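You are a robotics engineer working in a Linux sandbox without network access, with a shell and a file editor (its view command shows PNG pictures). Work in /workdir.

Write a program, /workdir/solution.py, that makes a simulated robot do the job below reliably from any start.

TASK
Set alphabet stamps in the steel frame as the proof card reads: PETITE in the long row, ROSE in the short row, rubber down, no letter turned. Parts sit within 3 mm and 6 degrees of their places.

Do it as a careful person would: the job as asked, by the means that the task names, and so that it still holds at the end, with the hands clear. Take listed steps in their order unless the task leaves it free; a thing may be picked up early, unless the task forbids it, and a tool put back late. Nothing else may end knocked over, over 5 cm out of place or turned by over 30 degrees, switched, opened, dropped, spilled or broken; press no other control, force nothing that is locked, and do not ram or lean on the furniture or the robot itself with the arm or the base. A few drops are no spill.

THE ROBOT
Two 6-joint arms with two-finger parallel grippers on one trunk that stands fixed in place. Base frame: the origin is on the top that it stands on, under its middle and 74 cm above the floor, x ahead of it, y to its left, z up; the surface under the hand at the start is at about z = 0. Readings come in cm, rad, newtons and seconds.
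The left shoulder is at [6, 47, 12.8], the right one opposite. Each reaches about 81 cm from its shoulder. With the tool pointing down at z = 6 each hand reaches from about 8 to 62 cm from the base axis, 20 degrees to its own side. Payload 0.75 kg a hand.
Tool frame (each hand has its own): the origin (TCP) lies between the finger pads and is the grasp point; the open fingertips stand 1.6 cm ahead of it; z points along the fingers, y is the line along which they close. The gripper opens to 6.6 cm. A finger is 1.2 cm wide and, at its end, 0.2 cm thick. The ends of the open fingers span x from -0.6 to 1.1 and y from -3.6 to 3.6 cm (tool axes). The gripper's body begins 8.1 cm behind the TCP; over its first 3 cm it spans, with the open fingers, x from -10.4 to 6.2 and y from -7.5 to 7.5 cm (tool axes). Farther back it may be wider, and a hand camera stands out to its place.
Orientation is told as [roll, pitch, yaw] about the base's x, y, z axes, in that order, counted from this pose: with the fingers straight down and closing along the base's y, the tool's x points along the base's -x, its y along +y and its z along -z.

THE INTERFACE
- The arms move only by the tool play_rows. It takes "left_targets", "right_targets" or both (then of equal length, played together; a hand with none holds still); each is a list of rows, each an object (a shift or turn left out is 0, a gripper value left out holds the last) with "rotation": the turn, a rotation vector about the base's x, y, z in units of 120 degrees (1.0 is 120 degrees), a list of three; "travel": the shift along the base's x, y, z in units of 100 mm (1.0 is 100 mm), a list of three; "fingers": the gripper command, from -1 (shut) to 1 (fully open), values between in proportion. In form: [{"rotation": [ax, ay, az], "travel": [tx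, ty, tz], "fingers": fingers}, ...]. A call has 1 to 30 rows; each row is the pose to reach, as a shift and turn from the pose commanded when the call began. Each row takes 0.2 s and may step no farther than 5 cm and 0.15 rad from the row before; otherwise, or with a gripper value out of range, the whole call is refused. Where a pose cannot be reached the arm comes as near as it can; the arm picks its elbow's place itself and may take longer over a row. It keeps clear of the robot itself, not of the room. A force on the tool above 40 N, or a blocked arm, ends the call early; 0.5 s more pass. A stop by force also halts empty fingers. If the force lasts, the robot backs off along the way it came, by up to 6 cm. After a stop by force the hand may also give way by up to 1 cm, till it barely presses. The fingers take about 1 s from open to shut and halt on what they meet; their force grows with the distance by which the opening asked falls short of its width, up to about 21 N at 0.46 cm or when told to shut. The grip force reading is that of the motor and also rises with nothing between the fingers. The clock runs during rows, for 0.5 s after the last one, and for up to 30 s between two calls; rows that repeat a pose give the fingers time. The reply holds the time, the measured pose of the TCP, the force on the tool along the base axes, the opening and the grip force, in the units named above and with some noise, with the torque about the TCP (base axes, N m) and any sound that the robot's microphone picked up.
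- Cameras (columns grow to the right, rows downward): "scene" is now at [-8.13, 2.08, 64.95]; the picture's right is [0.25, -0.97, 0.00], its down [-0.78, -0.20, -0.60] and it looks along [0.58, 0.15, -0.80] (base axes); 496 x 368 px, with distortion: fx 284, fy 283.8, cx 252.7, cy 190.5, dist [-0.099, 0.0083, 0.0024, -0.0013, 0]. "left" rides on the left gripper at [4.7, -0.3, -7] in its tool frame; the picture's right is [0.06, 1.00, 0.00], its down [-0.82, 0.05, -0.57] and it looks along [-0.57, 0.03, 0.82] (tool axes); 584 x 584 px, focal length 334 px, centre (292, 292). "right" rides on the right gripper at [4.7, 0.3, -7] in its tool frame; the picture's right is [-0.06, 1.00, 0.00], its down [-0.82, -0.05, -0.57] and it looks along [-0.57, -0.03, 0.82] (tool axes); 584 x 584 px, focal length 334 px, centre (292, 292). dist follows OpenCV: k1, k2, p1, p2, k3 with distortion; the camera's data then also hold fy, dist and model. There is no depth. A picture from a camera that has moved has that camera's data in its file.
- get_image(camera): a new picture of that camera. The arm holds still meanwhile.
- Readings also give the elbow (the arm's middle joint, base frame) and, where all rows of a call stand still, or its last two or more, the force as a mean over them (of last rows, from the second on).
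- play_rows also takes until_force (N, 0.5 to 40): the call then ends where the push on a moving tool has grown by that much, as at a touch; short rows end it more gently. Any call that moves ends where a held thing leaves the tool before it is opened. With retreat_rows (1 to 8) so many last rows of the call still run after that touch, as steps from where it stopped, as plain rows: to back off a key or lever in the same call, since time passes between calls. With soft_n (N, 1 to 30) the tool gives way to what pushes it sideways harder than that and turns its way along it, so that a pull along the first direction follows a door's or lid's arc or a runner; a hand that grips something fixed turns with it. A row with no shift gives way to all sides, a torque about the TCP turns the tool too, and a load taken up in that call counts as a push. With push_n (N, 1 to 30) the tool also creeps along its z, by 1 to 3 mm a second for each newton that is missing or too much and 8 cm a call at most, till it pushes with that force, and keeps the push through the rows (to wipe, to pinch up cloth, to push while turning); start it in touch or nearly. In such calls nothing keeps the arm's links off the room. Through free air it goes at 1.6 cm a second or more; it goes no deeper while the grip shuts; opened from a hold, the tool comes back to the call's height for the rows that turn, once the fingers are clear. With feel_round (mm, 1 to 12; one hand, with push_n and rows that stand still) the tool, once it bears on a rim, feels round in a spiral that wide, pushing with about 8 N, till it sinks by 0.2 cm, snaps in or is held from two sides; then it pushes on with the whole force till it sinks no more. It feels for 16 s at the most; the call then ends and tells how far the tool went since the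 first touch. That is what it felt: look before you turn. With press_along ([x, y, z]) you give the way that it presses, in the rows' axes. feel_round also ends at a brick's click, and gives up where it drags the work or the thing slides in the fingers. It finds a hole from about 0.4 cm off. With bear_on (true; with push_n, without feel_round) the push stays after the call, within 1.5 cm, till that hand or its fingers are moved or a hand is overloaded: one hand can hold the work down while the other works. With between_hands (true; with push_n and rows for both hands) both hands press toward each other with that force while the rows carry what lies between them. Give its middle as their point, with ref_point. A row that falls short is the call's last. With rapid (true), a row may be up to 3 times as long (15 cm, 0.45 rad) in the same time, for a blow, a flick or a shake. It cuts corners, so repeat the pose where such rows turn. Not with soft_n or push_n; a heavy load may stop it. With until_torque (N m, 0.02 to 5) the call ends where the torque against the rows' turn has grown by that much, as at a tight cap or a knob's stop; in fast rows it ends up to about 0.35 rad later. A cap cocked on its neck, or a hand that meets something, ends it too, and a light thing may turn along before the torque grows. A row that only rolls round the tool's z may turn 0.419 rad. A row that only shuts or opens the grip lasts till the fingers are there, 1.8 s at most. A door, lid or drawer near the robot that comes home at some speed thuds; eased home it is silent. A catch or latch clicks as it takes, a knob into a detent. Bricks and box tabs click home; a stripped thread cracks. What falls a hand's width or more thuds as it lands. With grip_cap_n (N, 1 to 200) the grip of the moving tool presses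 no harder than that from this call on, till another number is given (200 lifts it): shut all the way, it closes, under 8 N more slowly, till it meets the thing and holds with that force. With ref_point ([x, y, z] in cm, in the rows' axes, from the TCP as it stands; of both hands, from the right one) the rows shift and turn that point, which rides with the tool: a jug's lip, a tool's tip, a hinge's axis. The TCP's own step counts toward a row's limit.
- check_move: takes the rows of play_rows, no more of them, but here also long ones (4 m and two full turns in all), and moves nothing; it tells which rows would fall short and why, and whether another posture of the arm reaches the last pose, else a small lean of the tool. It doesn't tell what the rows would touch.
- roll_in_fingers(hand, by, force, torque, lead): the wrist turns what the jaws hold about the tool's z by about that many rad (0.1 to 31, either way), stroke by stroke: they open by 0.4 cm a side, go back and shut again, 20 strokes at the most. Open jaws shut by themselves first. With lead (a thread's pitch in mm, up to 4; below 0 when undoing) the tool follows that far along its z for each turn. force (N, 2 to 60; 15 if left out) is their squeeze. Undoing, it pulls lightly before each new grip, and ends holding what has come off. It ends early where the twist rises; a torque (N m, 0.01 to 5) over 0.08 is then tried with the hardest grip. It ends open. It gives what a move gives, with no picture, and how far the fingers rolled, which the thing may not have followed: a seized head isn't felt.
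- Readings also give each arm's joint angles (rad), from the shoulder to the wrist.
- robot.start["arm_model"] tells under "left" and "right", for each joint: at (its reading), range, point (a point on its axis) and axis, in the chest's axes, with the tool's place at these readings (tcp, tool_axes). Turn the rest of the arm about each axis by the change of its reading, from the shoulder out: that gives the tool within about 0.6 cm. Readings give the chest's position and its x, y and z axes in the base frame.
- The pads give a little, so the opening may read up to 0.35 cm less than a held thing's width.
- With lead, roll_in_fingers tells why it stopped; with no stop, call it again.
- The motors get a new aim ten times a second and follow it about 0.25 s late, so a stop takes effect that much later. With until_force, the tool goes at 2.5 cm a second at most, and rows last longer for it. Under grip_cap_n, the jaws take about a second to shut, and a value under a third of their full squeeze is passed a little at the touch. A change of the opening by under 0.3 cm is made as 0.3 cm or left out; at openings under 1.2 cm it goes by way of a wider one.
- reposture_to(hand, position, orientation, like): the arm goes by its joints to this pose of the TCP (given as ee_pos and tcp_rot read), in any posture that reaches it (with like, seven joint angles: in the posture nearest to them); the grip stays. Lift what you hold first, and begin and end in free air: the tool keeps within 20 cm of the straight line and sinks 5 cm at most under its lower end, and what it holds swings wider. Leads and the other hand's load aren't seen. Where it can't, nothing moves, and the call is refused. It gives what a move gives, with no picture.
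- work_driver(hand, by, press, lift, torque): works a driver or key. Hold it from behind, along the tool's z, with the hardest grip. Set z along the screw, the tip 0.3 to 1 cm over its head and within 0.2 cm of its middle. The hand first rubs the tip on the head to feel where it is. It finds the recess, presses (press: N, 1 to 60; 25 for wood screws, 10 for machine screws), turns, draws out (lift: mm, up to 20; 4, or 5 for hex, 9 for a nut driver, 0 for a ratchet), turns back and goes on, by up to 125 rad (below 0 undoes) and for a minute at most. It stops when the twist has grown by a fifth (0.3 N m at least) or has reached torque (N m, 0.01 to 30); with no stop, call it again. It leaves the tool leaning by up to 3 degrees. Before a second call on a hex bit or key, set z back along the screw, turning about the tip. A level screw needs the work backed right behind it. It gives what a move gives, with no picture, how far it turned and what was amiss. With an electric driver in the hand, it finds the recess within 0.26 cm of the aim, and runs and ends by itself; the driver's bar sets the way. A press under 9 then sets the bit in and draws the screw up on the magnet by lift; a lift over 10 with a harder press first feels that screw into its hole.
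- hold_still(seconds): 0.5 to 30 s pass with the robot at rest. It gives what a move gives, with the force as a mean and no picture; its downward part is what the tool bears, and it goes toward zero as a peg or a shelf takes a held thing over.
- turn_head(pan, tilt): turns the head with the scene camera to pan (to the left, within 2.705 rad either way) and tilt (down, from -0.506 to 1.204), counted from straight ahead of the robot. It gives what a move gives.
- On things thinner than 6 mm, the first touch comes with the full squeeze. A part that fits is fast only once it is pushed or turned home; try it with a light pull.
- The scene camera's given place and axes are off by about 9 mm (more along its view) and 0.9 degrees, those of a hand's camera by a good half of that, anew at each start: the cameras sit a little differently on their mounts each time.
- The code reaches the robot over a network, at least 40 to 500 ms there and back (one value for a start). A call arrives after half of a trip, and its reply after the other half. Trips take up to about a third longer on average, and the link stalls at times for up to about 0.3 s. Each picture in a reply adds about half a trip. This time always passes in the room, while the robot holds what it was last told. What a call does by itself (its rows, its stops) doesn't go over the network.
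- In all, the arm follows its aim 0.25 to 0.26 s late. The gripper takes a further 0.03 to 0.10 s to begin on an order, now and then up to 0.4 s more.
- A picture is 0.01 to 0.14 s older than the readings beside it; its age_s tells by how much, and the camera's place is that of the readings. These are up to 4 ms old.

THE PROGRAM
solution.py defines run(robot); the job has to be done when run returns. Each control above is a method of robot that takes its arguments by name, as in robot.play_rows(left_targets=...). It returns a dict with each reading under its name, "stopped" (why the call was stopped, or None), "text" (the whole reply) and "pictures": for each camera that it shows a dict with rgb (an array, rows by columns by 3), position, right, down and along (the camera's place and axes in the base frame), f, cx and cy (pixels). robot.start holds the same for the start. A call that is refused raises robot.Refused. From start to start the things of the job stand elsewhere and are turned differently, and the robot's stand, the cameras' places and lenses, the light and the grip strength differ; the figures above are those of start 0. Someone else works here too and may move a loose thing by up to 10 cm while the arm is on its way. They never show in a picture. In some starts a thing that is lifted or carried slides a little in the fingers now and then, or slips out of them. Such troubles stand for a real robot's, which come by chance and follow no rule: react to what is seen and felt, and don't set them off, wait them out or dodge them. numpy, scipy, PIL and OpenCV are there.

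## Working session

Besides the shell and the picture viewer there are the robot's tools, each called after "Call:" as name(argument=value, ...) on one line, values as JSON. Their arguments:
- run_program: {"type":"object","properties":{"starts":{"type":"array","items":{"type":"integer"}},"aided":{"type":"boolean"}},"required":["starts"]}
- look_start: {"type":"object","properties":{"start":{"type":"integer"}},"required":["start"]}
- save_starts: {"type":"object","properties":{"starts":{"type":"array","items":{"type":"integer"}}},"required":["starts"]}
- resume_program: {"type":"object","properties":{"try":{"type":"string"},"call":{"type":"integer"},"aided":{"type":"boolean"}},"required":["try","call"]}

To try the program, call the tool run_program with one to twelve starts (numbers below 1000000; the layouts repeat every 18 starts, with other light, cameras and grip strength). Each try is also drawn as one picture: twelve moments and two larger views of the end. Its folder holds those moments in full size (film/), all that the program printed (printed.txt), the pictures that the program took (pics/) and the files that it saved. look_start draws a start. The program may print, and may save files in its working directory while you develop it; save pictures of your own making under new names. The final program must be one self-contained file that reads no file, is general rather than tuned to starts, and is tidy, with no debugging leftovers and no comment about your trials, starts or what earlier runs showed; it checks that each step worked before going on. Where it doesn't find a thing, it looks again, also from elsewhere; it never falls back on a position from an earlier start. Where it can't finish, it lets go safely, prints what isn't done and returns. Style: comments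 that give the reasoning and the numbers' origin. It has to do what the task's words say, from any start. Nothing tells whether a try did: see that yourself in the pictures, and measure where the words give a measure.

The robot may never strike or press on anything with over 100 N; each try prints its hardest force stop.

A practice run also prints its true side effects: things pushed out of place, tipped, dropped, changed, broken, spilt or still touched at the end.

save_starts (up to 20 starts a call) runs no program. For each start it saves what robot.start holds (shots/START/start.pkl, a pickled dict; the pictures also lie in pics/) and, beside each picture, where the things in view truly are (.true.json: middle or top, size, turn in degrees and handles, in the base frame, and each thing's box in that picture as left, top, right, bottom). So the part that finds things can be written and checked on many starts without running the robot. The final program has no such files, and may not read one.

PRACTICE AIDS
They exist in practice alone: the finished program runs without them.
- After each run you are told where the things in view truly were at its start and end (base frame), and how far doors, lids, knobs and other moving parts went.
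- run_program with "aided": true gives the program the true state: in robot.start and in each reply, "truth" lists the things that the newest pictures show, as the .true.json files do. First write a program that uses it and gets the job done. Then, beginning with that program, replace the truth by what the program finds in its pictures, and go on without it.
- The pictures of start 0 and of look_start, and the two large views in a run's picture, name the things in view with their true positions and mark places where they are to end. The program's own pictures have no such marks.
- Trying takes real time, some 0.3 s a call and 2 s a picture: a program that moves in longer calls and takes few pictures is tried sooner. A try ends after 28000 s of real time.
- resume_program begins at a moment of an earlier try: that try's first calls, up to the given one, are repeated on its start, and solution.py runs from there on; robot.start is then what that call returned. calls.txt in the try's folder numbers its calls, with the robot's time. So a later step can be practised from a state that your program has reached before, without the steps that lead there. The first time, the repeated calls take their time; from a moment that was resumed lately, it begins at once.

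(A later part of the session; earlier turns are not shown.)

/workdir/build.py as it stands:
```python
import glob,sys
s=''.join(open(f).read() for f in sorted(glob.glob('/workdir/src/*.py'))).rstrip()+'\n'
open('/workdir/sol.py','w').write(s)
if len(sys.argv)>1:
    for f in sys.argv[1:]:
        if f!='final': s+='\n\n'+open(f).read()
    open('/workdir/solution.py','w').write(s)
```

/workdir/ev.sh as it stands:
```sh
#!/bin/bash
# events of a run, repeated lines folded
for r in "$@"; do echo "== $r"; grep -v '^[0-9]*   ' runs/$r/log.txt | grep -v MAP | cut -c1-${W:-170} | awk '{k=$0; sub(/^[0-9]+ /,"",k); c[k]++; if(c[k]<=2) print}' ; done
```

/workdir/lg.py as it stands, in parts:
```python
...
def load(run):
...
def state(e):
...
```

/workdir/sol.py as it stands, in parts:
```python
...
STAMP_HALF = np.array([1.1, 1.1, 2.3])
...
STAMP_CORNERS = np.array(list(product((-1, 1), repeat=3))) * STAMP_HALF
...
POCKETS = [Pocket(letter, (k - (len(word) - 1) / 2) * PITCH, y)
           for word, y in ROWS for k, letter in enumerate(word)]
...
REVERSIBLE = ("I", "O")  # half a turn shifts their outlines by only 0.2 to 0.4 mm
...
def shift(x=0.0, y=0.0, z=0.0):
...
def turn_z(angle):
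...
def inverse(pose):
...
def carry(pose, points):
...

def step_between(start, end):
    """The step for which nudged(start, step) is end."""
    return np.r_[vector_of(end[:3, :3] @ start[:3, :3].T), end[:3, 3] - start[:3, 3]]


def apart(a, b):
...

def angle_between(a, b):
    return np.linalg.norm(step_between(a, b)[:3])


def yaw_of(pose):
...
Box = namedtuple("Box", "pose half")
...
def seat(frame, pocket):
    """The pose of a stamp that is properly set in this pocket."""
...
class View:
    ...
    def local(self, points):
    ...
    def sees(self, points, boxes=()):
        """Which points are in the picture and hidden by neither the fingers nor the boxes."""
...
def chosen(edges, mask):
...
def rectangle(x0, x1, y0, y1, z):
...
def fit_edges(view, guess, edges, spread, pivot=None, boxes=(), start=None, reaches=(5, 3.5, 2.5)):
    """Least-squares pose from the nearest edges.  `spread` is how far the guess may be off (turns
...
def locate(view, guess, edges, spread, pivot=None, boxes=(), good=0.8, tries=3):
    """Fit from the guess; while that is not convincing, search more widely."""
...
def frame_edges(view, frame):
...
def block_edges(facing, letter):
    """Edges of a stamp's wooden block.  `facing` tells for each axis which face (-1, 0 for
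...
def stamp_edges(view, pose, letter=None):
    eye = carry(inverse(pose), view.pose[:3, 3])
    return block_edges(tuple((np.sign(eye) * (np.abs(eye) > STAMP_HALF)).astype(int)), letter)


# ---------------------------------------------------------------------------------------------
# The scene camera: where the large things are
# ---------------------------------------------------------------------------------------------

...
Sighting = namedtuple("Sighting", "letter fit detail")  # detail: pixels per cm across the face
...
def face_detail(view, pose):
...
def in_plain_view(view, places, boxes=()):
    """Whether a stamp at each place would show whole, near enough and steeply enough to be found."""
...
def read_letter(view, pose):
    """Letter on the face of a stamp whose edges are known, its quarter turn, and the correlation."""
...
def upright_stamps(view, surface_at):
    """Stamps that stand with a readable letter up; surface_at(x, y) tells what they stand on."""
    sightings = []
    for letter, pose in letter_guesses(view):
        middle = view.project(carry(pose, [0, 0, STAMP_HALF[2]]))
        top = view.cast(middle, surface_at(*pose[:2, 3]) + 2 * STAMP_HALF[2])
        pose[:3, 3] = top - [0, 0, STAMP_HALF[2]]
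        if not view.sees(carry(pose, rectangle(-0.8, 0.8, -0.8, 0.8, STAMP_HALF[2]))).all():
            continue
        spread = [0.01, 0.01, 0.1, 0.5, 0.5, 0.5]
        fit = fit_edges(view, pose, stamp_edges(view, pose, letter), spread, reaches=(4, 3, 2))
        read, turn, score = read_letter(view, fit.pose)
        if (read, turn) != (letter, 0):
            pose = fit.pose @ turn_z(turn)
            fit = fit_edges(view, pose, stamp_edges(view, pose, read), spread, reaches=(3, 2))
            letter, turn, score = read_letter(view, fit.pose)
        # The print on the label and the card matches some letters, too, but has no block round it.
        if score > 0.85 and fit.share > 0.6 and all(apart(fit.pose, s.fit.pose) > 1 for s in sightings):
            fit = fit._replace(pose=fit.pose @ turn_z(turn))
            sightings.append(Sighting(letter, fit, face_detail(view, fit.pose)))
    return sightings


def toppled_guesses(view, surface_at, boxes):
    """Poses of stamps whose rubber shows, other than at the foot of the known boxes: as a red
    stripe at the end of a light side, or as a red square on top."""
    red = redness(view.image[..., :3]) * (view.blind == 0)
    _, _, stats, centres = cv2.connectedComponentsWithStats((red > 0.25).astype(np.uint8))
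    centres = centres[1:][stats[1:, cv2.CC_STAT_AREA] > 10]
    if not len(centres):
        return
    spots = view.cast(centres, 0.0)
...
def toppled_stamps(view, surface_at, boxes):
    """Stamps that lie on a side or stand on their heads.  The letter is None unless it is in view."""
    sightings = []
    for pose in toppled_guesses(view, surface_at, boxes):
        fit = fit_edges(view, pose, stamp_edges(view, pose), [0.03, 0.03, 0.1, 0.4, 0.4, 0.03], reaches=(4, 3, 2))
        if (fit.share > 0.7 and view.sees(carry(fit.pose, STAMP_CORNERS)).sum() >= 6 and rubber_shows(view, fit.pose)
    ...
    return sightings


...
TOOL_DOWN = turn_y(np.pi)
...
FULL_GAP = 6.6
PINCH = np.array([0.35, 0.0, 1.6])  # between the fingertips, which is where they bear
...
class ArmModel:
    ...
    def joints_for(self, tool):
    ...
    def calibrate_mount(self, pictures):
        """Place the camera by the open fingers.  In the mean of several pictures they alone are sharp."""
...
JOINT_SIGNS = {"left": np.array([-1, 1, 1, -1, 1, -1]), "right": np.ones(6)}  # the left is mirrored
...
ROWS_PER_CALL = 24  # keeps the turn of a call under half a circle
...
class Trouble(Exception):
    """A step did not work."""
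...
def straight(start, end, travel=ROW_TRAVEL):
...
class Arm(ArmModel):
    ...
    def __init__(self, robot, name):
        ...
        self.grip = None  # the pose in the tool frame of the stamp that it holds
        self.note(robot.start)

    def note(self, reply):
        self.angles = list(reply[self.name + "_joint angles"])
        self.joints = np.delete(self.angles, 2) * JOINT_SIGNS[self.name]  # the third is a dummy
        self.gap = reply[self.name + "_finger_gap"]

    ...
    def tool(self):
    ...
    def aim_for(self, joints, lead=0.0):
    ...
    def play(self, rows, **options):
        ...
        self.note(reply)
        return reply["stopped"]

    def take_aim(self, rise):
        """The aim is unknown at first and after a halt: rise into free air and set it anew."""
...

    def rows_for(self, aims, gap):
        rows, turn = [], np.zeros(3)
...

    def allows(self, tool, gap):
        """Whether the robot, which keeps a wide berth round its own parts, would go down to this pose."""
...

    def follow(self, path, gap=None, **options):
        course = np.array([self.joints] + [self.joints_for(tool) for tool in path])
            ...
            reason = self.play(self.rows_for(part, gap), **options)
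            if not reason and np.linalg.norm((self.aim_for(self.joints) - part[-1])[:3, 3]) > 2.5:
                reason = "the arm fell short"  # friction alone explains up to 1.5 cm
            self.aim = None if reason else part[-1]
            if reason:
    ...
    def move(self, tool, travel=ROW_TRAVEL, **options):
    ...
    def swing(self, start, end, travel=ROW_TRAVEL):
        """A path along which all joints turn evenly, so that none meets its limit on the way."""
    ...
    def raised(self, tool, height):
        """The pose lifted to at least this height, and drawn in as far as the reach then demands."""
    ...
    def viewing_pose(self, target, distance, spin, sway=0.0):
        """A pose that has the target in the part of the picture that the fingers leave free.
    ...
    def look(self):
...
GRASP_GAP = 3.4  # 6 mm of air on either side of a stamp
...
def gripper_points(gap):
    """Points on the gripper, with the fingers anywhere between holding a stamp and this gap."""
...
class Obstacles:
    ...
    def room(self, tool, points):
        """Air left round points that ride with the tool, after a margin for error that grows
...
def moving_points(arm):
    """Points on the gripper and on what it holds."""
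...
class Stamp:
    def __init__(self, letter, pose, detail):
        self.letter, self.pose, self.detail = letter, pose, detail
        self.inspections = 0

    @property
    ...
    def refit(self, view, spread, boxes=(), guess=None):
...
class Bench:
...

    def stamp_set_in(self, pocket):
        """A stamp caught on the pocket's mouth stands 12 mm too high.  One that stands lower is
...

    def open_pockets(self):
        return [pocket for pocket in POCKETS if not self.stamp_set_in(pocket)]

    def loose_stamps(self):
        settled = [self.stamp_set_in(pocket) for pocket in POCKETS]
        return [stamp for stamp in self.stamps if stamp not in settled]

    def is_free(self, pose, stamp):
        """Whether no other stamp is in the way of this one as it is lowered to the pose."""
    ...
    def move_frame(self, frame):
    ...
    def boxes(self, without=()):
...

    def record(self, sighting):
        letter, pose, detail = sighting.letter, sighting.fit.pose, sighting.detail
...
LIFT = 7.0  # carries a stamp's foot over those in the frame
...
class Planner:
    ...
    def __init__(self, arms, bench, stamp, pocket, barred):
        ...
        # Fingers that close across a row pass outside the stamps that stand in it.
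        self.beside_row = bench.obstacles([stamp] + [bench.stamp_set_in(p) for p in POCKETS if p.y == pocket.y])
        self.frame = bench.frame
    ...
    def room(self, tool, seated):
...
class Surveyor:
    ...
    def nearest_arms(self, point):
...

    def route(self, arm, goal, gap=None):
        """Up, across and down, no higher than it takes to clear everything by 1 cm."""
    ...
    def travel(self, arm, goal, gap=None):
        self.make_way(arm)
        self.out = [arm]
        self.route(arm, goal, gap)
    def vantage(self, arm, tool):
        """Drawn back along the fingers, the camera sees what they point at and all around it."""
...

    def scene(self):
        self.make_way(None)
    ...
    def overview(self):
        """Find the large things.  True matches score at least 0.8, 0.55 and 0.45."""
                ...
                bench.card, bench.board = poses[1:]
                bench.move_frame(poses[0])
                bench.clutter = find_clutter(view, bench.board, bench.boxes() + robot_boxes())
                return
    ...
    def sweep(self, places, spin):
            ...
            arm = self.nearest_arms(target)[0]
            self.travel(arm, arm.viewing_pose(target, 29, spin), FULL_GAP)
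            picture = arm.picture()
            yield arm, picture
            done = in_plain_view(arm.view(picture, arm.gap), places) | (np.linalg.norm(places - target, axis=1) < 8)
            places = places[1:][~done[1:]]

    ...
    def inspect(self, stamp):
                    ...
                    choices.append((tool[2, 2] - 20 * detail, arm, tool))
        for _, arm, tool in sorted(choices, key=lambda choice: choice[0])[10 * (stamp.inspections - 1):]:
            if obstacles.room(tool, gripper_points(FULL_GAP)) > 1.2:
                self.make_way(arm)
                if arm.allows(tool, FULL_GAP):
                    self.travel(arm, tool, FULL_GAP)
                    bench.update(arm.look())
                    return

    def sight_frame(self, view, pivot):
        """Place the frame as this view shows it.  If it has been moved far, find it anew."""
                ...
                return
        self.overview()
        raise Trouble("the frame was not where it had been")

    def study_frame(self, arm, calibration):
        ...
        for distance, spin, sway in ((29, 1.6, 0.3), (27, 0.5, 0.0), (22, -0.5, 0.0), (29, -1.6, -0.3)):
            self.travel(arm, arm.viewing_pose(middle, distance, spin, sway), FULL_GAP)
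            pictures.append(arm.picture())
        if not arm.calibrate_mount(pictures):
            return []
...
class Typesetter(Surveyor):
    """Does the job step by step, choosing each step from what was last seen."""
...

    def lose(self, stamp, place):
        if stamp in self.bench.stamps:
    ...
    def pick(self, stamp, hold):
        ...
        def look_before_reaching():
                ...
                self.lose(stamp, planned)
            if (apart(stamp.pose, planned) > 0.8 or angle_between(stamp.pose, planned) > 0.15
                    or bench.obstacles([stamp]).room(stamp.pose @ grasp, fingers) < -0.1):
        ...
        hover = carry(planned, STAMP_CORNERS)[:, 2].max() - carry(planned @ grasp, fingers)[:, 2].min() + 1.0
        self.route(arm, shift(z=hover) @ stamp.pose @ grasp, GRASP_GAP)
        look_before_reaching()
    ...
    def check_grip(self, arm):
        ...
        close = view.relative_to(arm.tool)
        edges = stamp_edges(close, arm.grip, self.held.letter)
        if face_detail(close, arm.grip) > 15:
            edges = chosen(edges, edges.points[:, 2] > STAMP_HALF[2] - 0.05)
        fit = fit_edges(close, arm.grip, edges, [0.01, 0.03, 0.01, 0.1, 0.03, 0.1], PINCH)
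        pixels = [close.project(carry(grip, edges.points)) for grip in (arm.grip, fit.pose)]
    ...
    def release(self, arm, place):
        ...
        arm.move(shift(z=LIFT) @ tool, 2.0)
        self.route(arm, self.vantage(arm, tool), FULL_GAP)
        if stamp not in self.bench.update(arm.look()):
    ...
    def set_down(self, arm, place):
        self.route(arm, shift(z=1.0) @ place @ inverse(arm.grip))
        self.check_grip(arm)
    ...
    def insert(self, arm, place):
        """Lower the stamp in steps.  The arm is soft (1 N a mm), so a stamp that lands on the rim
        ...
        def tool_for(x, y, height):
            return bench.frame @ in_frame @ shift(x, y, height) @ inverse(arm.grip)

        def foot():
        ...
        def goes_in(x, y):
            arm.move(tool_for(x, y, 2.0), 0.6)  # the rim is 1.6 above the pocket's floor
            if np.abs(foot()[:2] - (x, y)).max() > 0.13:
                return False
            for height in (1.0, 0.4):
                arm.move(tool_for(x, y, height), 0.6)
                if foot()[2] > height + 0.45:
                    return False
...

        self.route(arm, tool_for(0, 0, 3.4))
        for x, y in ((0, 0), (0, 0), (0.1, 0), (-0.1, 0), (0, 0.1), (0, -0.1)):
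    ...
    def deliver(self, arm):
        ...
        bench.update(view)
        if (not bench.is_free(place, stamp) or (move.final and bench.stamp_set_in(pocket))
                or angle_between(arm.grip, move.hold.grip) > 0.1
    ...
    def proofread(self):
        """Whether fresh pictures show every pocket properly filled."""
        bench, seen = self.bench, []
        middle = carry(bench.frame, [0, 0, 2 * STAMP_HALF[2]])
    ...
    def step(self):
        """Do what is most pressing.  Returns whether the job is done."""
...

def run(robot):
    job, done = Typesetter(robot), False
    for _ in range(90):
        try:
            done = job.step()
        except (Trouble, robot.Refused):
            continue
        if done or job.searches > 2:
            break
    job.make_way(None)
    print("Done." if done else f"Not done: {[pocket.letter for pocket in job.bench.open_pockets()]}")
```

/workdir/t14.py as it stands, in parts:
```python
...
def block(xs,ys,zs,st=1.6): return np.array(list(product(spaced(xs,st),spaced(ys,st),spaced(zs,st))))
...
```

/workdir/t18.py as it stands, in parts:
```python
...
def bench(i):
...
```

View /workdir/v/a.png

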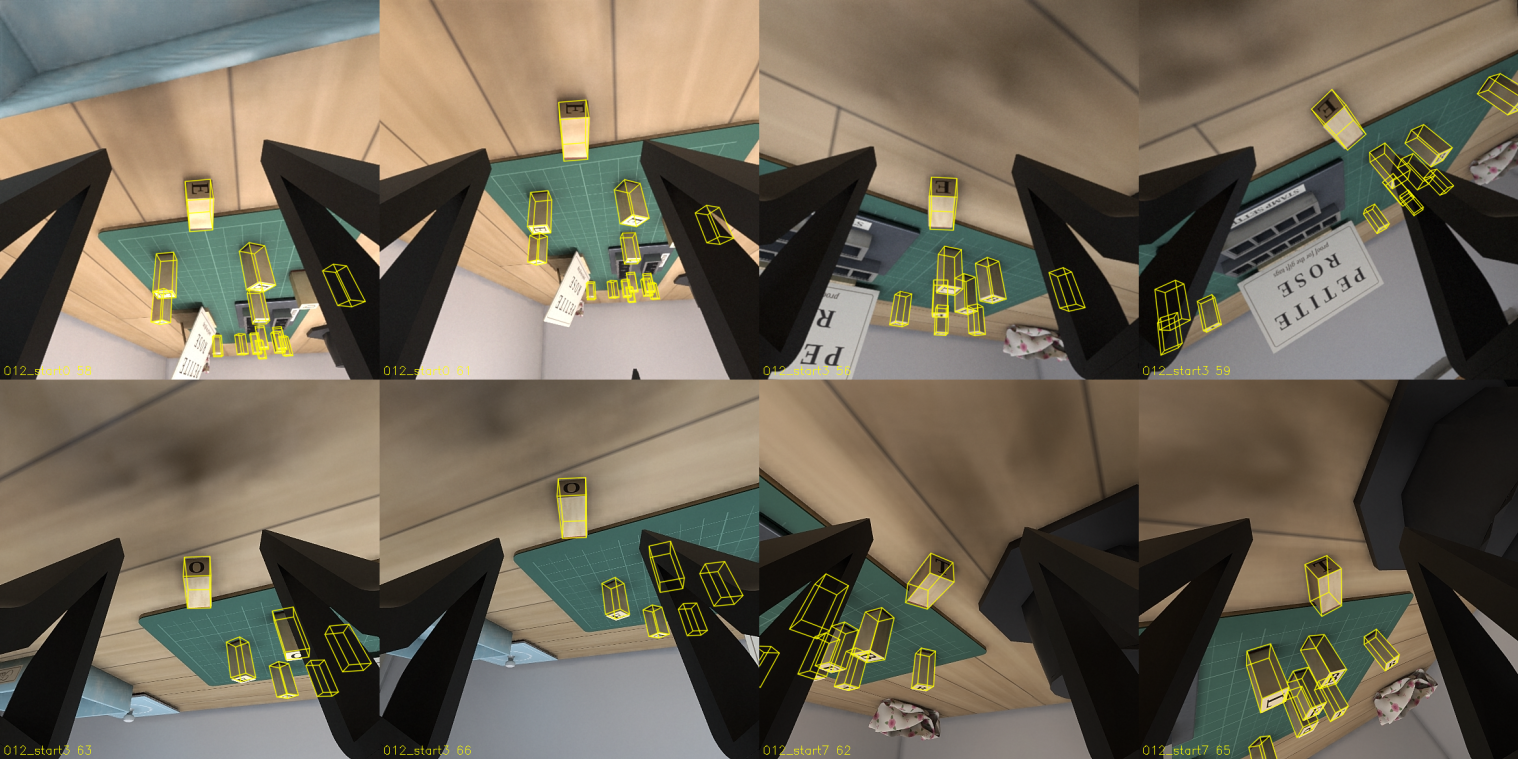

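```bash
cd /workdir && cat > ed.py <<'E'
def sub(f,a,b):
    f='/workdir/src/'+[x for x in __import__('os').listdir('/workdir/src') if x.startswith(f)][0] if f[:2].isdigit() else f
    s=open(f).read(); assert s.count(a)==1,(f,a,s.count(a)); open(f,'w').write(s.replace(a,b))
def between(f,a,b,new):
    """replace from the start of a up to (not including) b; b None = end of file"""
    f='/workdir/src/'+[x for x in __import__('os').listdir('/workdir/src') if x.startswith(f)][0] if f[:2].isdigit() else f
    s=open(f).read(); assert s.count(a)==1,(f,a,s.count(a)); i=s.index(a); j=len(s) if b is None else s.index(b,i+1); open(f,'w').write(s[:i]+new+s[j:])
E
python3 - <<'E'
from ed import *
sub('40','''    return block_edges(tuple((np.sign(eye) * (np.abs(eye) > STAMP_HALF)).astype(int)), letter)
''','''    return block_edges(tuple((np.sign(eye) * (np.abs(eye) > STAMP_HALF)).astype(int)), letter)


def face_edges(letter):
    return block_edges((0, 0, 1), letter)
''')
sub('50','''def toppled_guesses''','''def shows_seated(view, frame, pocket):
    """Whether the right letter shows, unturned, just where a seated stamp has its top.  A stamp
    caught on the pocket's mouth stands 12 mm higher, and looks shifted or too large."""
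    place = seat(frame, pocket)
    if face_detail(view, place) < 9 or not view.sees(carry(place, rectangle(-1, 1, -1, 1, STAMP_HALF[2]))).all():
        return False
    for turn in (0, np.pi) if pocket.letter in REVERSIBLE else (0,):
        fit = fit_edges(view, place @ turn_z(turn), face_edges(pocket.letter), [0.003, 0.003, 0.02, 0.1, 0.1, 0.02])
        letter, turned, score = read_letter(view, fit.pose)
        if (fit.share > 0.75 and score > 0.85 and letter == pocket.letter and (turned == 0 or letter in REVERSIBLE and turned == np.pi)
                and apart(fit.pose, place) < 0.2 and angle_between(fit.pose, place @ turn_z(turn)) < 0.08):
            return True
    return False


def read_sighting(view, fit):
    """For a stamp found by its block.  The letter is None unless it is legible from here."""
    letter, turn, score = read_letter(view, fit.pose)
    legible = face_detail(view, fit.pose) > 7 and score > 0.8
    return Sighting(letter if legible else None, fit._replace(pose=fit.pose @ turn_z(turn)),
                    view.focal / np.linalg.norm(view.local(fit.pose[:3, 3])))


def toppled_guesses''')
between('50','''            letter, turn, score = read_letter(view, fit.pose)
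            legible''','    return sightings','''            sightings.append(read_sighting(view, fit))
''')
sub('50','''or stand on their heads.  The letter is None unless it is in view."""''','''or stand on their heads."""''')
sub('80','''        self.inspections = 0
''','''        self.pocket = None  # the one that it has been seen to sit in properly
        self.inspections = 0
''')
between('80','    def stamp_set_in','    def is_free','''    def open_pockets(self):
        return [pocket for pocket in POCKETS if all(stamp.pocket != pocket for stamp in self.stamps)]

    def loose_stamps(self):
        return [stamp for stamp in self.stamps if stamp.pocket is None]

''')
between('80','    def record(self',None,'''    def record(self, letter, pose, detail):
        stamp = min(self.stamps, key=lambda known: distance_between(known.pose, pose), default=None)
        if stamp is None or distance_between(stamp.pose, pose) > 1.9:  # two stamps are 2.2 apart at least
            self.stamps.append(Stamp(letter, pose, detail))
            return self.stamps[-1]
        if letter is None:  # then the sighting says nothing about the turn round the long axis
            pose = min((pose @ turn_z(k * np.pi / 2) for k in range(4)), key=lambda p: angle_between(p, stamp.pose))
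            letter = stamp.letter if angle_between(pose, stamp.pose) < 0.5 else None
        elif letter in REVERSIBLE and angle_between(pose @ turn_z(np.pi), stamp.pose) < 0.5:
            pose = pose @ turn_z(np.pi)  # which way round it is gets settled in the hand
        if stamp.pocket and letter == stamp.letter and angle_between(pose, stamp.pose) < 0.2:
            return stamp
        if detail > min(0.8 * stamp.detail, 14) or stamp.letter is None:  # a far view yields to a near one
            stamp.letter, stamp.pose, stamp.detail, stamp.pocket = letter, pose, detail, None
        return stamp

    def seated_stamps(self, view):
        if not view.sees(np.array([seat(self.frame, pocket)[:3, 3] for pocket in POCKETS])).any():
            return
        fit = locate(view, self.frame, frame_edges(view, self.frame), [0.005] * 3 + [0.15] * 3, boxes=self.boxes(), tries=1)
        for pocket in POCKETS:
            if fit.share > 0.65 and shows_seated(view, fit.pose, pocket):
                place = seat(self.frame, pocket)
                stamp = self.record(pocket.letter, place, np.inf)
                stamp.pose, stamp.pocket = place, pocket
                yield stamp

    def update(self, view):
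        """Take in the stamps that a view shows, and forget those that it shows to be gone.
        Returns the stamps seen."""
        seen = list(self.seated_stamps(view))

        def take_in(sightings):
            for letter, fit, detail in sightings:
                if all(distance_between(fit.pose, stamp.pose) > 1.9 for stamp in seen):
                    seen.append(self.record(letter, fit.pose, detail))

        take_in(upright_stamps(view, self.surface_at))
        for stamp in [stamp for stamp in self.stamps if stamp not in seen]:
            corners, others = carry(stamp.pose, STAMP_CORNERS), self.boxes([stamp])
            top = corners[np.argsort(corners[:, 2])[4:]]
            if np.linalg.norm(view.local(stamp.pose[:3, 3])) < 32 and view.sees(top, others).all():
                fit = stamp.refit(view, [0.01, 0.01, 0.03, 0.2, 0.2, 0.05], others)
                if fit.share < 0.55:
                    self.stamps.remove(stamp)
                    continue
                if not stamp.upright:
                    take_in([read_sighting(view, fit)])
                seen.append(stamp)
        take_in(toppled_stamps(view, self.surface_at, [Box(stamp.pose, STAMP_HALF) for stamp in self.stamps if stamp.upright]))
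        return seen


''')
sub('30','''def angle_between''','''def distance_between(a, b):
    return np.linalg.norm(a[:3, 3] - b[:3, 3])


def angle_between''')
sub('85','''[bench.stamp_set_in(p) for p in POCKETS if p.y == pocket.y])''','''[other for other in bench.stamps if other.pocket and other.pocket.y == pocket.y])''')
# motion
sub('70','''        return reply["stopped"]
''','''        return reply["stopped"] or ("the arm fell short" if "short by" in reply["text"] else None)
''')
sub('70','''            if not reason and np.linalg.norm((self.aim_for(self.joints) - part[-1])[:3, 3]) > 2.5:
                reason = "the arm fell short"  # friction alone explains up to 1.5 cm
''','')
between('70','    def allows(','    def follow(','''    def allows(self, path):
        """Whether the robot, which keeps a wide berth round its own parts, would follow this path."""
        poses = path[::-(1 + len(path) // ROWS_PER_CALL)][::-1]
        rows = self.rows_for([self.aim_for(self.joints_for(pose)) for pose in poses], None)
        return "short" not in self.robot.check_move(**{self.name + "_targets": rows})["text"]

''')
between('90','    def route(','    def scene(','''    def route(self, arm, goal):
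        """Up, across and down, no higher than it takes to clear everything by 1 cm."""
        start, points = arm.tool, moving_points(arm)
        obstacles = self.bench.obstacles() if self.bench.stamps else None
        for height in (10, 12, 16, 20, 24) if obstacles else (24,):
            up, over = arm.raised(start, height), arm.raised(goal, height)
            if obstacles and all(obstacles.room(tool, points) > 1 for tool in arm.swing(up, over, 2.0)[:-2]):
                break
        return straight(start, up) + arm.swing(up, over) + straight(over, goal)

    def park(self, arm):
        """Straight ahead of its own shoulder, an arm is out of the other's way and the head's sight."""
        goal = shift(33, arm.shoulder[1], 24) @ TOOL_DOWN
        path = self.route(arm, goal)
        if arm.allows(path):
            arm.follow(path)
        else:
            arm.take_aim(max(0.0, 24 - arm.tool[2, 3]), arm.joints_for(goal))
        self.out.remove(arm)

    def make_way(self, arm):
        for other in [other for other in self.out if other is not arm]:
            self.park(other)

    def travel(self, arm, goals, gap=None, onward=()):
        """Go to the first of these poses that the robot allows, and from which it allows the onward
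        ones; if need be, by way of the parking pose.  Returns whether there is one."""
        self.make_way(arm)
        for goal in goals:
            path = self.route(arm, goal)
            if arm.allows(path + list(onward)):
                self.out = [arm]
                arm.follow(path, gap)
                return True
        return False

    def vantages(self, arm, tool):
        """Poses above this one from which the camera sees what the fingers point at and all around it."""
        obstacles, target = self.bench.obstacles(), carry(tool, PINCH)
        for height, slant in product((14, 11, 18, 22, 26), (1.0, 0.5, 0.0)):  # 1: drawn back along the fingers
            pose = arm.raised(tool @ shift(z=slant * (height - tool[2, 3]) / tool[2, 2]), height)
            x, y, z = carry(inverse(pose @ arm.mount), target)
            if max(abs(x), abs(y)) < 0.6 * z and obstacles.room(pose, moving_points(arm)) > 1:
                yield pose

    def look_down(self, arm, target, distance, spin, sway=0.0):
        """A picture of the target, with the hand turned otherwise if need be; or None."""
        poses = (arm.viewing_pose(target, distance, spin + more, sway) for more in (0, 0.8, -0.8))
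        return arm.picture() if self.travel(arm, poses, FULL_GAP) else None

''')
sub('90','''; if need be, by way of the parking pose.''','.')
between('70','    def take_aim','    def rows_for','''    def take_aim(self, rise, joints=None):
        """The aim is unknown at first and after a halt: rise into free air and set it anew, there
        or at the given joint angles."""
        count = 1 + int(rise / 2)
        self.aim = None
        self.play([{"travel": [0, 0, rise / 10 * (k + 1) / count]} for k in range(count)])
        aim = self.aim_for(self.joints if joints is None else joints)
        turn = (aim @ TOOL_DOWN.T)[:3, :3]
        angles = [np.arctan2(turn[2, 1], turn[2, 2]), -np.arcsin(turn[2, 0]), yaw_of(turn)]
        like = np.insert((self.joints if joints is None else joints) * JOINT_SIGNS[self.name], 2, 0.0)
        self.note(self.robot.reposture_to(hand=self.name, position=aim[:3, 3].tolist(),
                                          orientation=[float(a) for a in angles], like=like.tolist()))
        self.aim = aim

''')
sub('70','''        self.angles = list(reply[self.name + "_joint angles"])
        self.joints = np.delete(self.angles, 2) * JOINT_SIGNS[self.name]  # the third is a dummy
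''','''        angles = np.delete(reply[self.name + "_joint angles"], 2)  # the third is a dummy
        self.joints = angles * JOINT_SIGNS[self.name]
''')
sub('90','''                bench.move_frame(poses[0])
''','''                frame, known = poses[0], poses[0] if bench.frame is None else bench.frame
                if angle_between(frame, known) > np.pi / 2:  # a row of stamps can pass for the label
                    frame = frame @ turn_z(np.pi)
                unmoved = apart(frame, known) < 1.2 and angle_between(frame, known) < 0.08
                bench.move_frame(known if unmoved else frame)  # the hand cameras place it better
''')
sub('90','''        self.overview()
        bench.move_frame(calibration.marks[0])
''','''        self.overview()
''')
sub('90','''            self.travel(arm, arm.viewing_pose(target, 29, spin), FULL_GAP)
            picture = arm.picture()
            yield arm, picture
            done = in_plain_view(arm.view(picture, arm.gap), places) | (np.linalg.norm(places - target, axis=1) < 8)
''','''            picture = self.look_down(arm, target, 29, spin)
            done = np.linalg.norm(places - target, axis=1) < 8
            if picture:
                yield arm, picture
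                done |= in_plain_view(arm.view(picture, arm.gap), places)
''')
sub('90','''            self.travel(arm, arm.viewing_pose(middle, distance, spin, sway), FULL_GAP)
            pictures.append(arm.picture())
        if not arm.calibrate_mount(pictures):''','''            pictures += filter(None, [self.look_down(arm, middle, distance, spin, sway)])
        if len(pictures) < 2 or not arm.calibrate_mount(pictures):''')
between('90','''        for _, arm, tool in sorted(choices''','    def sight_frame','''        for _, arm, tool in sorted(choices, key=lambda choice: choice[0])[10 * (stamp.inspections - 1):]:
            if obstacles.room(tool, gripper_points(FULL_GAP)) > 1.2 and self.travel(arm, [tool], FULL_GAP):
                bench.update(arm.look())
                return

''')
between('95','''        self.make_way(arm)
        if not arm.allows''','    def lose','''        if not self.travel(arm, self.vantages(arm, tool), gap, straight(shift(z=LIFT) @ tool, tool)):
            self.barred.append((arm, tool))
            raise Trouble("the arm may not go there")

''')
sub('95','self.route(arm, shift(z=hover) @ stamp.pose @ grasp, GRASP_GAP)','arm.follow(self.route(arm, shift(z=hover) @ stamp.pose @ grasp), GRASP_GAP)')
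sub('95','self.route(arm, self.vantage(arm, tool), FULL_GAP)','self.travel(arm, self.vantages(arm, tool), FULL_GAP)')
sub('95','self.route(arm, shift(z=1.0) @ place @ inverse(arm.grip))','arm.follow(self.route(arm, shift(z=1.0) @ place @ inverse(arm.grip)))')
sub('95','self.route(arm, tool_for(0, 0, 3.4))','arm.follow(self.route(arm, tool_for(0, 0, 3.4)))')
sub('95','''            if (apart(stamp.pose, planned) > 0.8''','''            if (stamp.pocket or apart(stamp.pose, planned) > 0.8''')
sub('95','''        edges = stamp_edges(close, arm.grip, self.held.letter)
        if face_detail(close, arm.grip) > 15:
            edges = chosen(edges, edges.points[:, 2] > STAMP_HALF[2] - 0.05)
''','''        edges = face_edges(self.held.letter) if face_detail(close, arm.grip) > 15 else stamp_edges(close, arm.grip)
''')
sub('95','''            return bench.frame @ in_frame @ shift(x, y, height) @ inverse(arm.grip)
''','''            return shift(*-arm.drift) @ bench.frame @ in_frame @ shift(x, y, height) @ inverse(arm.grip)
''')
sub('95','''            if np.abs(foot()[:2] - (x, y)).max() > 0.13:
                return False
''','''            miss = foot() - (x, y, 2.0)
            arm.drift += 0.5 * bench.frame[:3, :3] @ in_frame[:3, :3] @ np.clip(miss, -0.2, 0.2)
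            if np.abs(miss[:2]).max() > 0.12:
                return False
''')
sub('95','height + 0.45','height + 0.35')
sub('70','''        self.note(robot.start)
''','''        self.drift = np.zeros(3)  # how far a slow descent over the frame still ends off its goal
        self.note(robot.start)
''')
sub('95','(move.final and bench.stamp_set_in(pocket))','(move.final and pocket not in bench.open_pockets())')
between('95','''        bench, seen = self.bench, []''','    def step','''        bench, seated = self.bench, set()
        middle = carry(bench.frame, [0, 0, 2 * STAMP_HALF[2]])
        for spin, arm in product((0.0, 1.6), self.nearest_arms(middle)):
            picture = self.look_down(arm, middle, 22, spin)
            if picture:
                view = arm.view(picture, arm.gap)
                self.sight_frame(view, middle)
                seated.update(bench.seated_stamps(view))
                bench.update(view)
            if len(seated) == len(POCKETS):
                return True
        for stamp in set(bench.stamps) - seated:
            stamp.pocket = None
        return False

''')
between('95','def run(robot)',None,'''def run(robot):
    job, done = Typesetter(robot), False
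    for _ in range(90):
        try:
            done = job.step()
        except (Trouble, robot.Refused):
            continue
        if done or job.searches > 1:
            break
    for arm in job.arms:
        if arm.aim is None:
            arm.take_aim(4)
    job.make_way(None)
    print("Done." if done else f"Not done: {[pocket.letter for pocket in job.bench.open_pockets()]}")
''')
E
python3 build.py dev.py && export OMP_NUM_THREADS=1 OPENBLAS_NUM_THREADS=1 && cat > t21.py <<'E'
# seated test against truth on logged pictures
import lg,sys,glob,numpy as np,sol,collections
from sol import *
C=collections.Counter()
for run in sorted(sum([glob.glob('runs/'+a+'*') for a in sys.argv[1:]],[])):
    run=run[5:]; d=lg.load(run)
    for e in d['pics']:
        if e['h']=='scene' or not e['truth'] or e['held'] or not set(e['by'])&{'release','proofread','look_round','look_before_reaching'}: continue
        if run=='012_start0' and e['n']>396 or run=='012_start7' and e['n']>372: continue
        fr=[t for t in e['truth'] if 'frame' in t['name']]
        if not fr: continue
        F=shift(*fr[0]['centre'][:2],.6)@turn_z(np.radians(fr[0]['yaw']))
        a,b,v=lg.state(e); got=[s.pocket for s in b.seated_stamps(v)]
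        for p in POCKETS:
            true=any(np.linalg.norm(np.array(t['centre'])-seat(F,p)[:3,3])<.35 for t in e['truth'] if 'letter' in t['name'])
            pl=seat(b.frame,p); vis=face_detail(v,pl)>9 and v.sees(carry(pl,rectangle(-1.1,1.1,-1.1,1.1,2.3))).all()
            if vis or p in got: C[true,p in got]+=1
            if vis and true!=(p in got):
                ff=locate(v,b.frame,frame_edges(v,b.frame),[0.005]*3+[0.15]*3,boxes=b.boxes(),tries=1); pl=seat(ff.pose,p)
                fit=fit_edges(v,pl,face_edges(p.letter),[0.003,0.003,0.02,0.1,0.1,0.02])
                print(run,e['n'],e['by'][2],p.letter,true,'det %.0f frame %.2f %d sh %.2f ap %.2f'%(face_detail(v,pl),ff.share,ff.count,fit.share,apart(fit.pose,pl)),read_letter(v,fit.pose))
print(C)
E
python3 t21.py 012
```

```text
012_start0 369 release S True det 22 frame 0.97 280 sh 0.74 ap 0.04 ('S', np.float64(0.0), np.float32(0.98718154))
Counter({(True, True): 148, (False, False): 99, (True, False): 1})
```

```bash
cd /workdir && export OMP_NUM_THREADS=1 OPENBLAS_NUM_THREADS=1 && cat > t22.py <<'E'
import lg,sys,glob,numpy as np,sol,collections
from sol import *
R={0:[],1.2:[]}
for run in sorted(sum([glob.glob('runs/'+a+'*') for a in sys.argv[1:]],[])):
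    run=run[5:]; d=lg.load(run)
    for e in d['pics']:
        if e['h']=='scene' or e['held'] or not set(e['by'])&{'release','proofread','look_round','look_before_reaching'}: continue
        if run=='012_start0' and e['n']>396 or run=='012_start7' and e['n']>372: continue
        a,b,v=lg.state(e); got=[s.pocket for s in b.seated_stamps(v)]
        ff=locate(v,b.frame,frame_edges(v,b.frame),[0.005]*3+[0.15]*3,boxes=b.boxes(),tries=1)
        for p in got:
            for dz in R:
                pl=shift(z=-dz)@seat(ff.pose,p)
                fit=fit_edges(v,pl,face_edges(p.letter),[0.003,0.003,0.02,0.1,0.1,0.02])
                R[dz].append((fit.share,apart(fit.pose,pl),read_letter(v,fit.pose)[2],face_detail(v,pl),fit.pose[2,3]-pl[2,3]))
for dz in R:
    X=np.array(R[dz]); X=X[X[:,1]<.2]; print(dz,len(X)); print(np.percentile(X,[0,5,50,95,100],axis=0).round(2))
print(X[np.argsort(-X[:,0])][:8].round(2))
E
python3 t22.py 012
```

```text
0 148
[[ 7.900e-01  1.000e-02  9.500e-01  9.430e+00 -2.000e-02]
 [ 8.800e-01  2.000e-02  9.700e-01  1.125e+01 -1.000e-02]
 [ 1.000e+00  4.000e-02  9.900e-01  1.927e+01  0.000e+00]
 [ 1.000e+00  6.000e-02  9.900e-01  2.450e+01  2.000e-02]
 [ 1.000e+00  9.000e-02  1.000e+00  3.445e+01  3.000e-02]]
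1.2 123
[[ 1.800e-01  1.000e-02 -1.200e-01  9.650e+00 -1.000e-02]
 [ 2.500e-01  3.000e-02 -8.000e-02  1.108e+01 -0.000e+00]
 [ 3.600e-01  9.000e-02  2.900e-01  1.845e+01  0.000e+00]
 [ 5.600e-01  1.900e-01  8.600e-01  2.523e+01  1.000e-02]
 [ 1.000e+00  2.000e-01  9.600e-01  3.129e+01  2.000e-02]]
[[1.000e+00 1.200e-01 9.600e-01 1.569e+01 2.000e-02]
 [9.900e-01 1.900e-01 9.500e-01 1.503e+01 2.000e-02]
 [6.400e-01 1.500e-01 9.300e-01 1.909e+01 2.000e-02]
 [5.900e-01 1.800e-01 8.300e-01 9.810e+00 2.000e-02]
 [5.700e-01 1.400e-01 9.500e-01 1.620e+01 1.000e-02]
 [5.700e-01 1.900e-01 4.100e-01 1.496e+01 1.000e-02]
 [5.600e-01 3.000e-02 9.500e-01 2.005e+01 1.000e-02]
 [5.400e-01 1.100e-01 8.300e-01 9.650e+00 1.000e-02]]
```

```bash
cd /workdir && python3 - <<'E'
from ed import *
sub('50','if (fit.share > 0.75 and score','if (fit.share > 0.7 and score')
sub('95','self.look_down(arm, middle, 22, spin)','self.look_down(arm, middle, 20, spin, 0.3)')
E
python3 build.py dev.py
```

```text
(no output)
```

Call:
run_program(starts=[0,3,7,12], aided=true)

```text
start 0: the program ran to its end; ended at 577 s after 461 calls; force stops 0; side effects: none; picture: runs/013_start0/film.png
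truly, at the start (base frame, cm): steel stamp frame middle [29.4, 22.0, 1.8], turned -90.0 degrees; letter p stamp middle [42.9, 41.3, 2.9], turned -107.0 degrees; letter e stamp middle [43.1, -8.0, 2.9], turned 86.0 degrees; letter t stamp middle [30.3, 55.0, 2.9], turned -168.0 degrees; letter i stamp middle [47.4, 4.4, 2.9], turned -68.0 degrees; letter t stamp middle [30.6, 34.6, 2.9], turned -176.0 degrees; letter e stamp middle [32.4, -7.8, 2.9], turned 56.0 degrees; letter r stamp middle [23.2, 50.3, 2.9], turned -65.0 degrees; letter o stamp middle [21.0, 0.7, 2.9], turned 151.0 degrees; letter s stamp middle [36.0, 43.5, 2.9], turned -122.0 degrees; letter e stamp middle [37.1, -17.8, 1.1], turned 84.0 degrees; letter c stamp middle [32.0, 7.0, 2.9], turned 170.0 degrees; green craft board middle [35.0, 22.0, 0.3], turned -90.0 degrees; proof card middle [45.1, 22.0, 6.8], turned -90.0 degrees; letter q stamp middle [26.0, 1.0, 2.9], turned 89.0 degrees; letter l stamp middle [26.0, 37.0, 2.9], turned 7.0 degrees
truly, at the end (base frame, cm): steel stamp frame middle [29.4, 22.0, 1.8], turned -90.0 degrees; letter p stamp middle [32.9, 28.4, 3.7], turned -90.0 degrees; letter e stamp middle [32.9, 15.5, 3.7], turned -90.0 degrees; letter t stamp middle [32.9, 18.1, 3.7], turned -90.0 degrees; letter i stamp middle [32.9, 20.7, 3.7], turned -90.0 degrees; letter t stamp middle [32.9, 23.3, 3.7], turned -90.0 degrees; letter e stamp middle [32.9, 25.9, 3.7], turned -90.0 degrees; letter r stamp middle [27.1, 25.9, 3.7], turned -90.0 degrees; letter o stamp middle [27.1, 23.3, 3.7], turned -90.0 degrees; letter s stamp middle [27.1, 20.7, 3.7], turned -90.0 degrees; letter e stamp middle [27.1, 18.1, 3.7], turned -90.0 degrees; letter f stamp middle [32.0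, 43.0, 2.9], turned 84.0 degrees; letter b stamp middle [26.0, 43.0, 2.9], turned 81.0 degrees; keepsake box middle [34.5, -40.0, 2.4], turned -90.0 degrees; letter l stamp middle [26.0, 37.0, 2.9], turned 7.0 degrees; proof card middle [45.1, 22.0, 6.8], turned -90.0 degrees
Done.

start 3: the program ran to its end; ended at 655 s after 466 calls; force stops 0; side effects: none; picture: runs/013_start3/film.png
truly, at the start (base frame, cm): steel stamp frame middle [29.4, 12.0, 1.8], turned -90.0 degrees; letter p stamp middle [35.9, 31.0, 2.9], turned -62.0 degrees; letter e stamp middle [17.9, 21.8, 1.1], turned -64.0 degrees; letter t stamp middle [42.9, 42.2, 2.9], turned -114.0 degrees; letter i stamp middle [43.5, -5.1, 2.9], turned -108.0 degrees; letter t stamp middle [46.8, 36.9, 2.9], turned -162.0 degrees; letter e stamp middle [42.2, -10.8, 2.9], turned -47.0 degrees; letter r stamp middle [23.4, 43.6, 2.9], turned -100.0 degrees; letter o stamp middle [16.7, -15.9, 1.1], turned 74.0 degrees; letter s stamp middle [43.5, 27.5, 2.9], turned 84.0 degrees; letter e stamp middle [31.4, -15.4, 2.9], turned 114.0 degrees; letter q stamp middle [26.0, -9.0, 2.9], turned 89.0 degrees; letter c stamp middle [32.0, -3.0, 2.9], turned 170.0 degrees; green craft board middle [35.0, 12.0, 0.3], turned -90.0 degrees; proof card middle [45.1, 12.0, 6.8], turned -90.0 degrees; letter l stamp middle [26.0, 27.0, 2.9], turned 7.0 degrees
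truly, at the end (base frame, cm): steel stamp frame middle [29.4, 12.0, 1.8], turned -90.0 degrees; letter p stamp middle [32.9, 18.5, 3.7], turned -89.0 degrees; letter e stamp middle [27.1, 8.1, 3.7], turned -90.0 degrees; letter t stamp middle [32.9, 13.3, 3.7], turned -90.0 degrees; letter i stamp middle [32.9, 10.7, 3.7], turned -90.0 degrees; letter t stamp middle [32.9, 8.1, 3.7], turned -90.0 degrees; letter e stamp middle [32.9, 5.5, 3.7], turned -90.0 degrees; letter r stamp middle [27.1, 15.9, 3.7], turned -90.0 degrees; letter o stamp middle [27.1, 13.3, 3.7], turned -90.0 degrees; letter s stamp middle [27.1, 10.7, 3.7], turned -90.0 degrees; letter e stamp middle [32.9, 15.9, 3.7], turned -90.0 degrees; keepsake box middle [34.5, -50.0, 2.4], turned -90.0 degrees; letter f stamp middle [32.0, 33.0, 2.9], turned 84.0 degrees; letter b stamp middle [26.0, 33.0, 2.9], turned 81.0 degrees; letter l stamp middle [26.0, 27.0, 2.9], turned 7.0 degrees; keepsake lid middle [59.0, -50.0, 1.9], turned -90.0 degrees
Done.

start 7: the program ran to its end; ended at 582 s after 640 calls; force stops 0; side effects: none; picture: runs/013_start7/film.png
truly, at the start (base frame, cm): steel stamp frame middle [29.4, 17.0, 1.8], turned -90.0 degrees; letter p stamp middle [36.4, 38.6, 2.9], turned 176.0 degrees; letter e stamp middle [46.3, -7.1, 2.9], turned 133.0 degrees; letter t stamp middle [17.7, 36.4, 1.1], turned 115.0 degrees; letter i stamp middle [38.7, -0.5, 2.9], turned 15.0 degrees; letter t stamp middle [36.5, 43.4, 2.9], turned 91.0 degrees; letter e stamp middle [31.5, -12.2, 2.9], turned 124.0 degrees; letter r stamp middle [28.3, 48.9, 2.9], turned 118.0 degrees; letter o stamp middle [16.5, -7.7, 2.3], turned -132.0 degrees; letter s stamp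 middle [46.7, 35.8, 2.9], turned -126.0 degrees; letter e stamp middle [34.2, -7.8, 2.9], turned -180.0 degrees; green craft board middle [35.0, 17.0, 0.3], turned -90.0 degrees; letter c stamp middle [32.0, 2.0, 2.9], turned 170.0 degrees; proof card middle [45.1, 17.0, 6.8], turned -90.0 degrees; letter q stamp middle [26.0, -4.0, 2.9], turned 89.0 degrees; letter l stamp middle [26.0, 32.0, 2.9], turned 7.0 degrees
truly, at the end (base frame, cm): steel stamp frame middle [29.4, 17.0, 1.8], turned -90.0 degrees; letter p stamp middle [32.9, 23.5, 3.7], turned -90.0 degrees; letter e stamp middle [27.1, 13.1, 3.7], turned -91.0 degrees; letter t stamp middle [17.7, 36.4, 1.1], turned 115.0 degrees; letter i stamp middle [32.9, 15.7, 3.7], turned 90.0 degrees; letter t stamp middle [32.9, 18.3, 3.7], turned -90.0 degrees; letter e stamp middle [32.9, 10.5, 3.7], turned -90.0 degrees; letter r stamp middle [27.1, 20.9, 3.7], turned -90.0 degrees; letter o stamp middle [27.1, 18.3, 3.7], turned -90.0 degrees; letter s stamp middle [27.1, 15.7, 3.7], turned -90.0 degrees; letter e stamp middle [32.9, 20.9, 3.7], turned -90.0 degrees; letter f stamp middle [32.0, 38.0, 2.9], turned 84.0 degrees; keepsake box middle [34.5, -45.0, 2.4], turned -90.0 degrees; letter b stamp middle [26.0, 38.0, 2.9], turned 81.0 degrees; letter l stamp middle [26.0, 32.0, 2.9], turned 7.0 degrees; keepsake lid middle [59.0, -45.0, 1.9], turned -90.0 degrees
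Not done: ['T']

start 12: the program ran to its end; ended at 728 s after 642 calls; force stops 0; side effects: none; picture: runs/013_start12/film.png
truly, at the start (base frame, cm): steel stamp frame middle [29.4, 17.0, 1.8], turned -90.0 degrees; letter p stamp middle [38.0, 32.0, 2.9], turned 90.0 degrees; letter e stamp middle [42.9, -16.5, 2.9], turned -79.0 degrees; letter t stamp middle [36.2, 47.5, 2.9], turned 24.0 degrees; letter i stamp middle [35.9, -3.7, 2.9], turned 96.0 degrees; letter t stamp middle [41.2, 46.3, 2.9], turned 107.0 degrees; letter e stamp middle [37.2, -16.7, 2.9], turned -8.0 degrees; letter r stamp middle [17.6, 39.2, 1.1], turned -76.0 degrees; letter o stamp middle [21.2, -6.0, 2.9], turned 109.0 degrees; letter s stamp middle [44.3, 38.7, 2.9], turned -30.0 degrees; letter e stamp middle [43.8, -12.1, 2.9], turned 13.0 degrees; letter c stamp middle [32.0, 2.0, 2.9], turned 170.0 degrees; green craft board middle [35.0, 17.0, 0.3], turned -90.0 degrees; proof card middle [45.1, 17.0, 6.8], turned -90.0 degrees; letter q stamp middle [26.0, -4.0, 2.9], turned 89.0 degrees; letter l stamp middle [26.0, 32.0, 2.9], turned 7.0 degrees
truly, at the end (base frame, cm): steel stamp frame middle [29.4, 17.0, 1.8], turned -90.0 degrees; letter p stamp middle [32.9, 23.5, 3.7], turned -90.0 degrees; letter e stamp middle [32.9, 10.5, 3.7], turned -90.0 degrees; letter t stamp middle [32.9, 13.1, 3.7], turned -90.0 degrees; letter i stamp middle [32.9, 15.7, 3.7], turned -90.0 degrees; letter t stamp middle [32.9, 18.4, 3.7], turned -90.0 degrees; letter e stamp middle [32.9, 20.9, 3.7], turned -90.0 degrees; letter r stamp middle [17.6, 39.2, 1.1], turned -76.0 degrees; letter o stamp middle [27.1, 18.4, 3.7], turned -90.0 degrees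; letter s stamp middle [27.1, 15.7, 3.7], turned -91.0 degrees; letter e stamp middle [27.1, 13.2, 3.7], turned -90.0 degrees; keepsake box middle [34.5, -45.0, 2.4], turned -90.0 degrees; letter f stamp middle [32.0, 38.0, 2.9], turned 84.0 degrees; letter b stamp middle [26.0, 38.0, 2.9], turned 81.0 degrees; letter l stamp middle [26.0, 32.0, 2.9], turned 7.0 degrees; keepsake lid middle [59.0, -45.0, 1.9], turned -90.0 degrees
Not done: ['R']
```

```bash
cd /workdir && ./ev.sh 013_start0 013_start3 | grep -v "INSERT\|lean [0-9]$" ; for r in 7 12; do grep -v '^[0-9]*   ' runs/013_start$r/log.txt | grep "|90)\|SEARCH\|TEXT\|TROUBLE\| I" | sed 's/^[0-9]* //' | cut -c1-150 | sort | uniq -c; tail -1 runs/013_start$r/log.txt; done
```

```text
== 013_start0
4 OVERVIEW
81 OVERVIEW
83 INSPECT None(36.8,-17.7,1.1|-10|86)
115 PICK E(32.1,-7.7,3.1|55|0) left pitch 28 lean 28
179 PICK I(47.2,4.5,2.8|-68|0) left pitch 15 lean 15
372 PICK S(35.8,43.6,2.9|-122|0) left pitch 15 lean 15
403 PICK E(36.8,-17.6,1.1|72|89) right pitch 50 lean 40
419 SETDOWN [16.   0.   2.3] lean 47
456 PROOFREAD
461 cpu 19 clock 576.7
== 013_start3
4 OVERVIEW
75 OVERVIEW
77 INSPECT None(18.4,21.8,1.1|31|91)
80 INSPECT None(17.2,-15.9,1.1|69|90)
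203 PICK I(43.9,-5.0,3.1|-108|0) right pitch 28 lean 28
261 PICK E(42.8,-10.7,3.0|-47|0) right pitch 15 lean 15
319 PICK O(17.3,-15.9,1.1|73|90) right pitch 50 lean 41
336 SETDOWN [16.  -6.   2.3] lean 45
408 PICK E(18.4,21.7,1.1|-64|90) left pitch 50 lean 41
422 SETDOWN [14.   6.   2.3] lean 49
461 PROOFREAD
466 cpu 22 clock 655.2
      1 INSERT E left [ 3.9 -2.3] turn -0 cam +1
      1 INSERT E left [-3.9  3.5] turn -0 cam +1
      1 INSERT E right [6.5 3.5] turn -0 cam -1
      1 INSERT I left [1.3 3.5] turn -0 cam +1
      1 INSERT O left [-1.3 -2.3] turn -0 cam +1
      1 INSERT P left [-6.5  3.5] turn -0 cam +1
      1 INSERT R left [-3.9 -2.3] turn -0 cam +1
      1 INSERT S left [ 1.3 -2.3] turn -0 cam +1
      1 INSERT T left [-1.3  3.5] turn -0 cam +1
      1 INSPECT None(17.0,36.4,1.0|123|90)
      1 MAP O(16.4,-7.6,2.4|-130|0) I(38.5,-0.1,2.8|-164|0) L(25.3,32.2,2.9|8|0) B(25.2,38.2,2.9|81|0) None(17.0,36.4,1.0|123|90) E(31.5,-11.9,3.1|124|1) E(34
      1 PICK I(38.4,-0.1,2.9|-164|0) left pitch 15 lean 15
      4 PICK T(16.9,36.4,1.0|115|90) left pitch 110 lean 19
      4 PICK T(16.9,36.4,1.0|115|90) left pitch 90 lean 1
      2 SEARCH_TABLE
      8 TROUBLE Trouble the arm may not go there ['fetch', 'pick', 'approach']
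640 cpu 42 clock 582.3
      1 INSERT E left [ 3.9 -2.3] turn 0 cam +1
      1 INSERT E left [-3.9  3.5] turn 0 cam +1
      1 INSERT E right [6.5 3.5] turn 0 cam +1
      1 INSERT I left [1.3 3.5] turn 0 cam +1
      1 INSERT O left [-1.3 -2.3] turn 0 cam +1
      1 INSERT P left [-6.5  3.5] turn 0 cam +1
      1 INSERT S left [ 1.3 -2.3] turn 0 cam -1
      1 INSERT T left [-1.3  3.5] turn 0 cam +1
      1 INSERT T left [3.9 3.5] turn 0 cam +1
      1 INSPECT None(17.8,39.0,1.1|-75|89)
      1 MAP E(37.3,-16.9,3.0|-7|0) E(43.0,-16.7,3.0|-79|0) E(43.8,-12.3,3.2|12|0) O(21.3,-6.2,3.0|110|0) Q(26.2,-4.2,2.9|89|0) I(36.1,-3.9,3.1|93|0) C(32.1,1.
      1 PICK I(36.1,-3.9,3.1|93|0) left pitch 15 lean 15
      4 PICK R(17.9,39.0,1.0|-76|90) left pitch 110 lean 20
      2 PICK R(17.9,39.0,1.0|-76|90) left pitch 90 lean 1
      2 SEARCH_TABLE
      6 TROUBLE Trouble the arm may not go there ['fetch', 'pick', 'approach']
      1 TROUBLE Trouble the planned place no longer fits ['deliver']
642 cpu 36 clock 727.5
```

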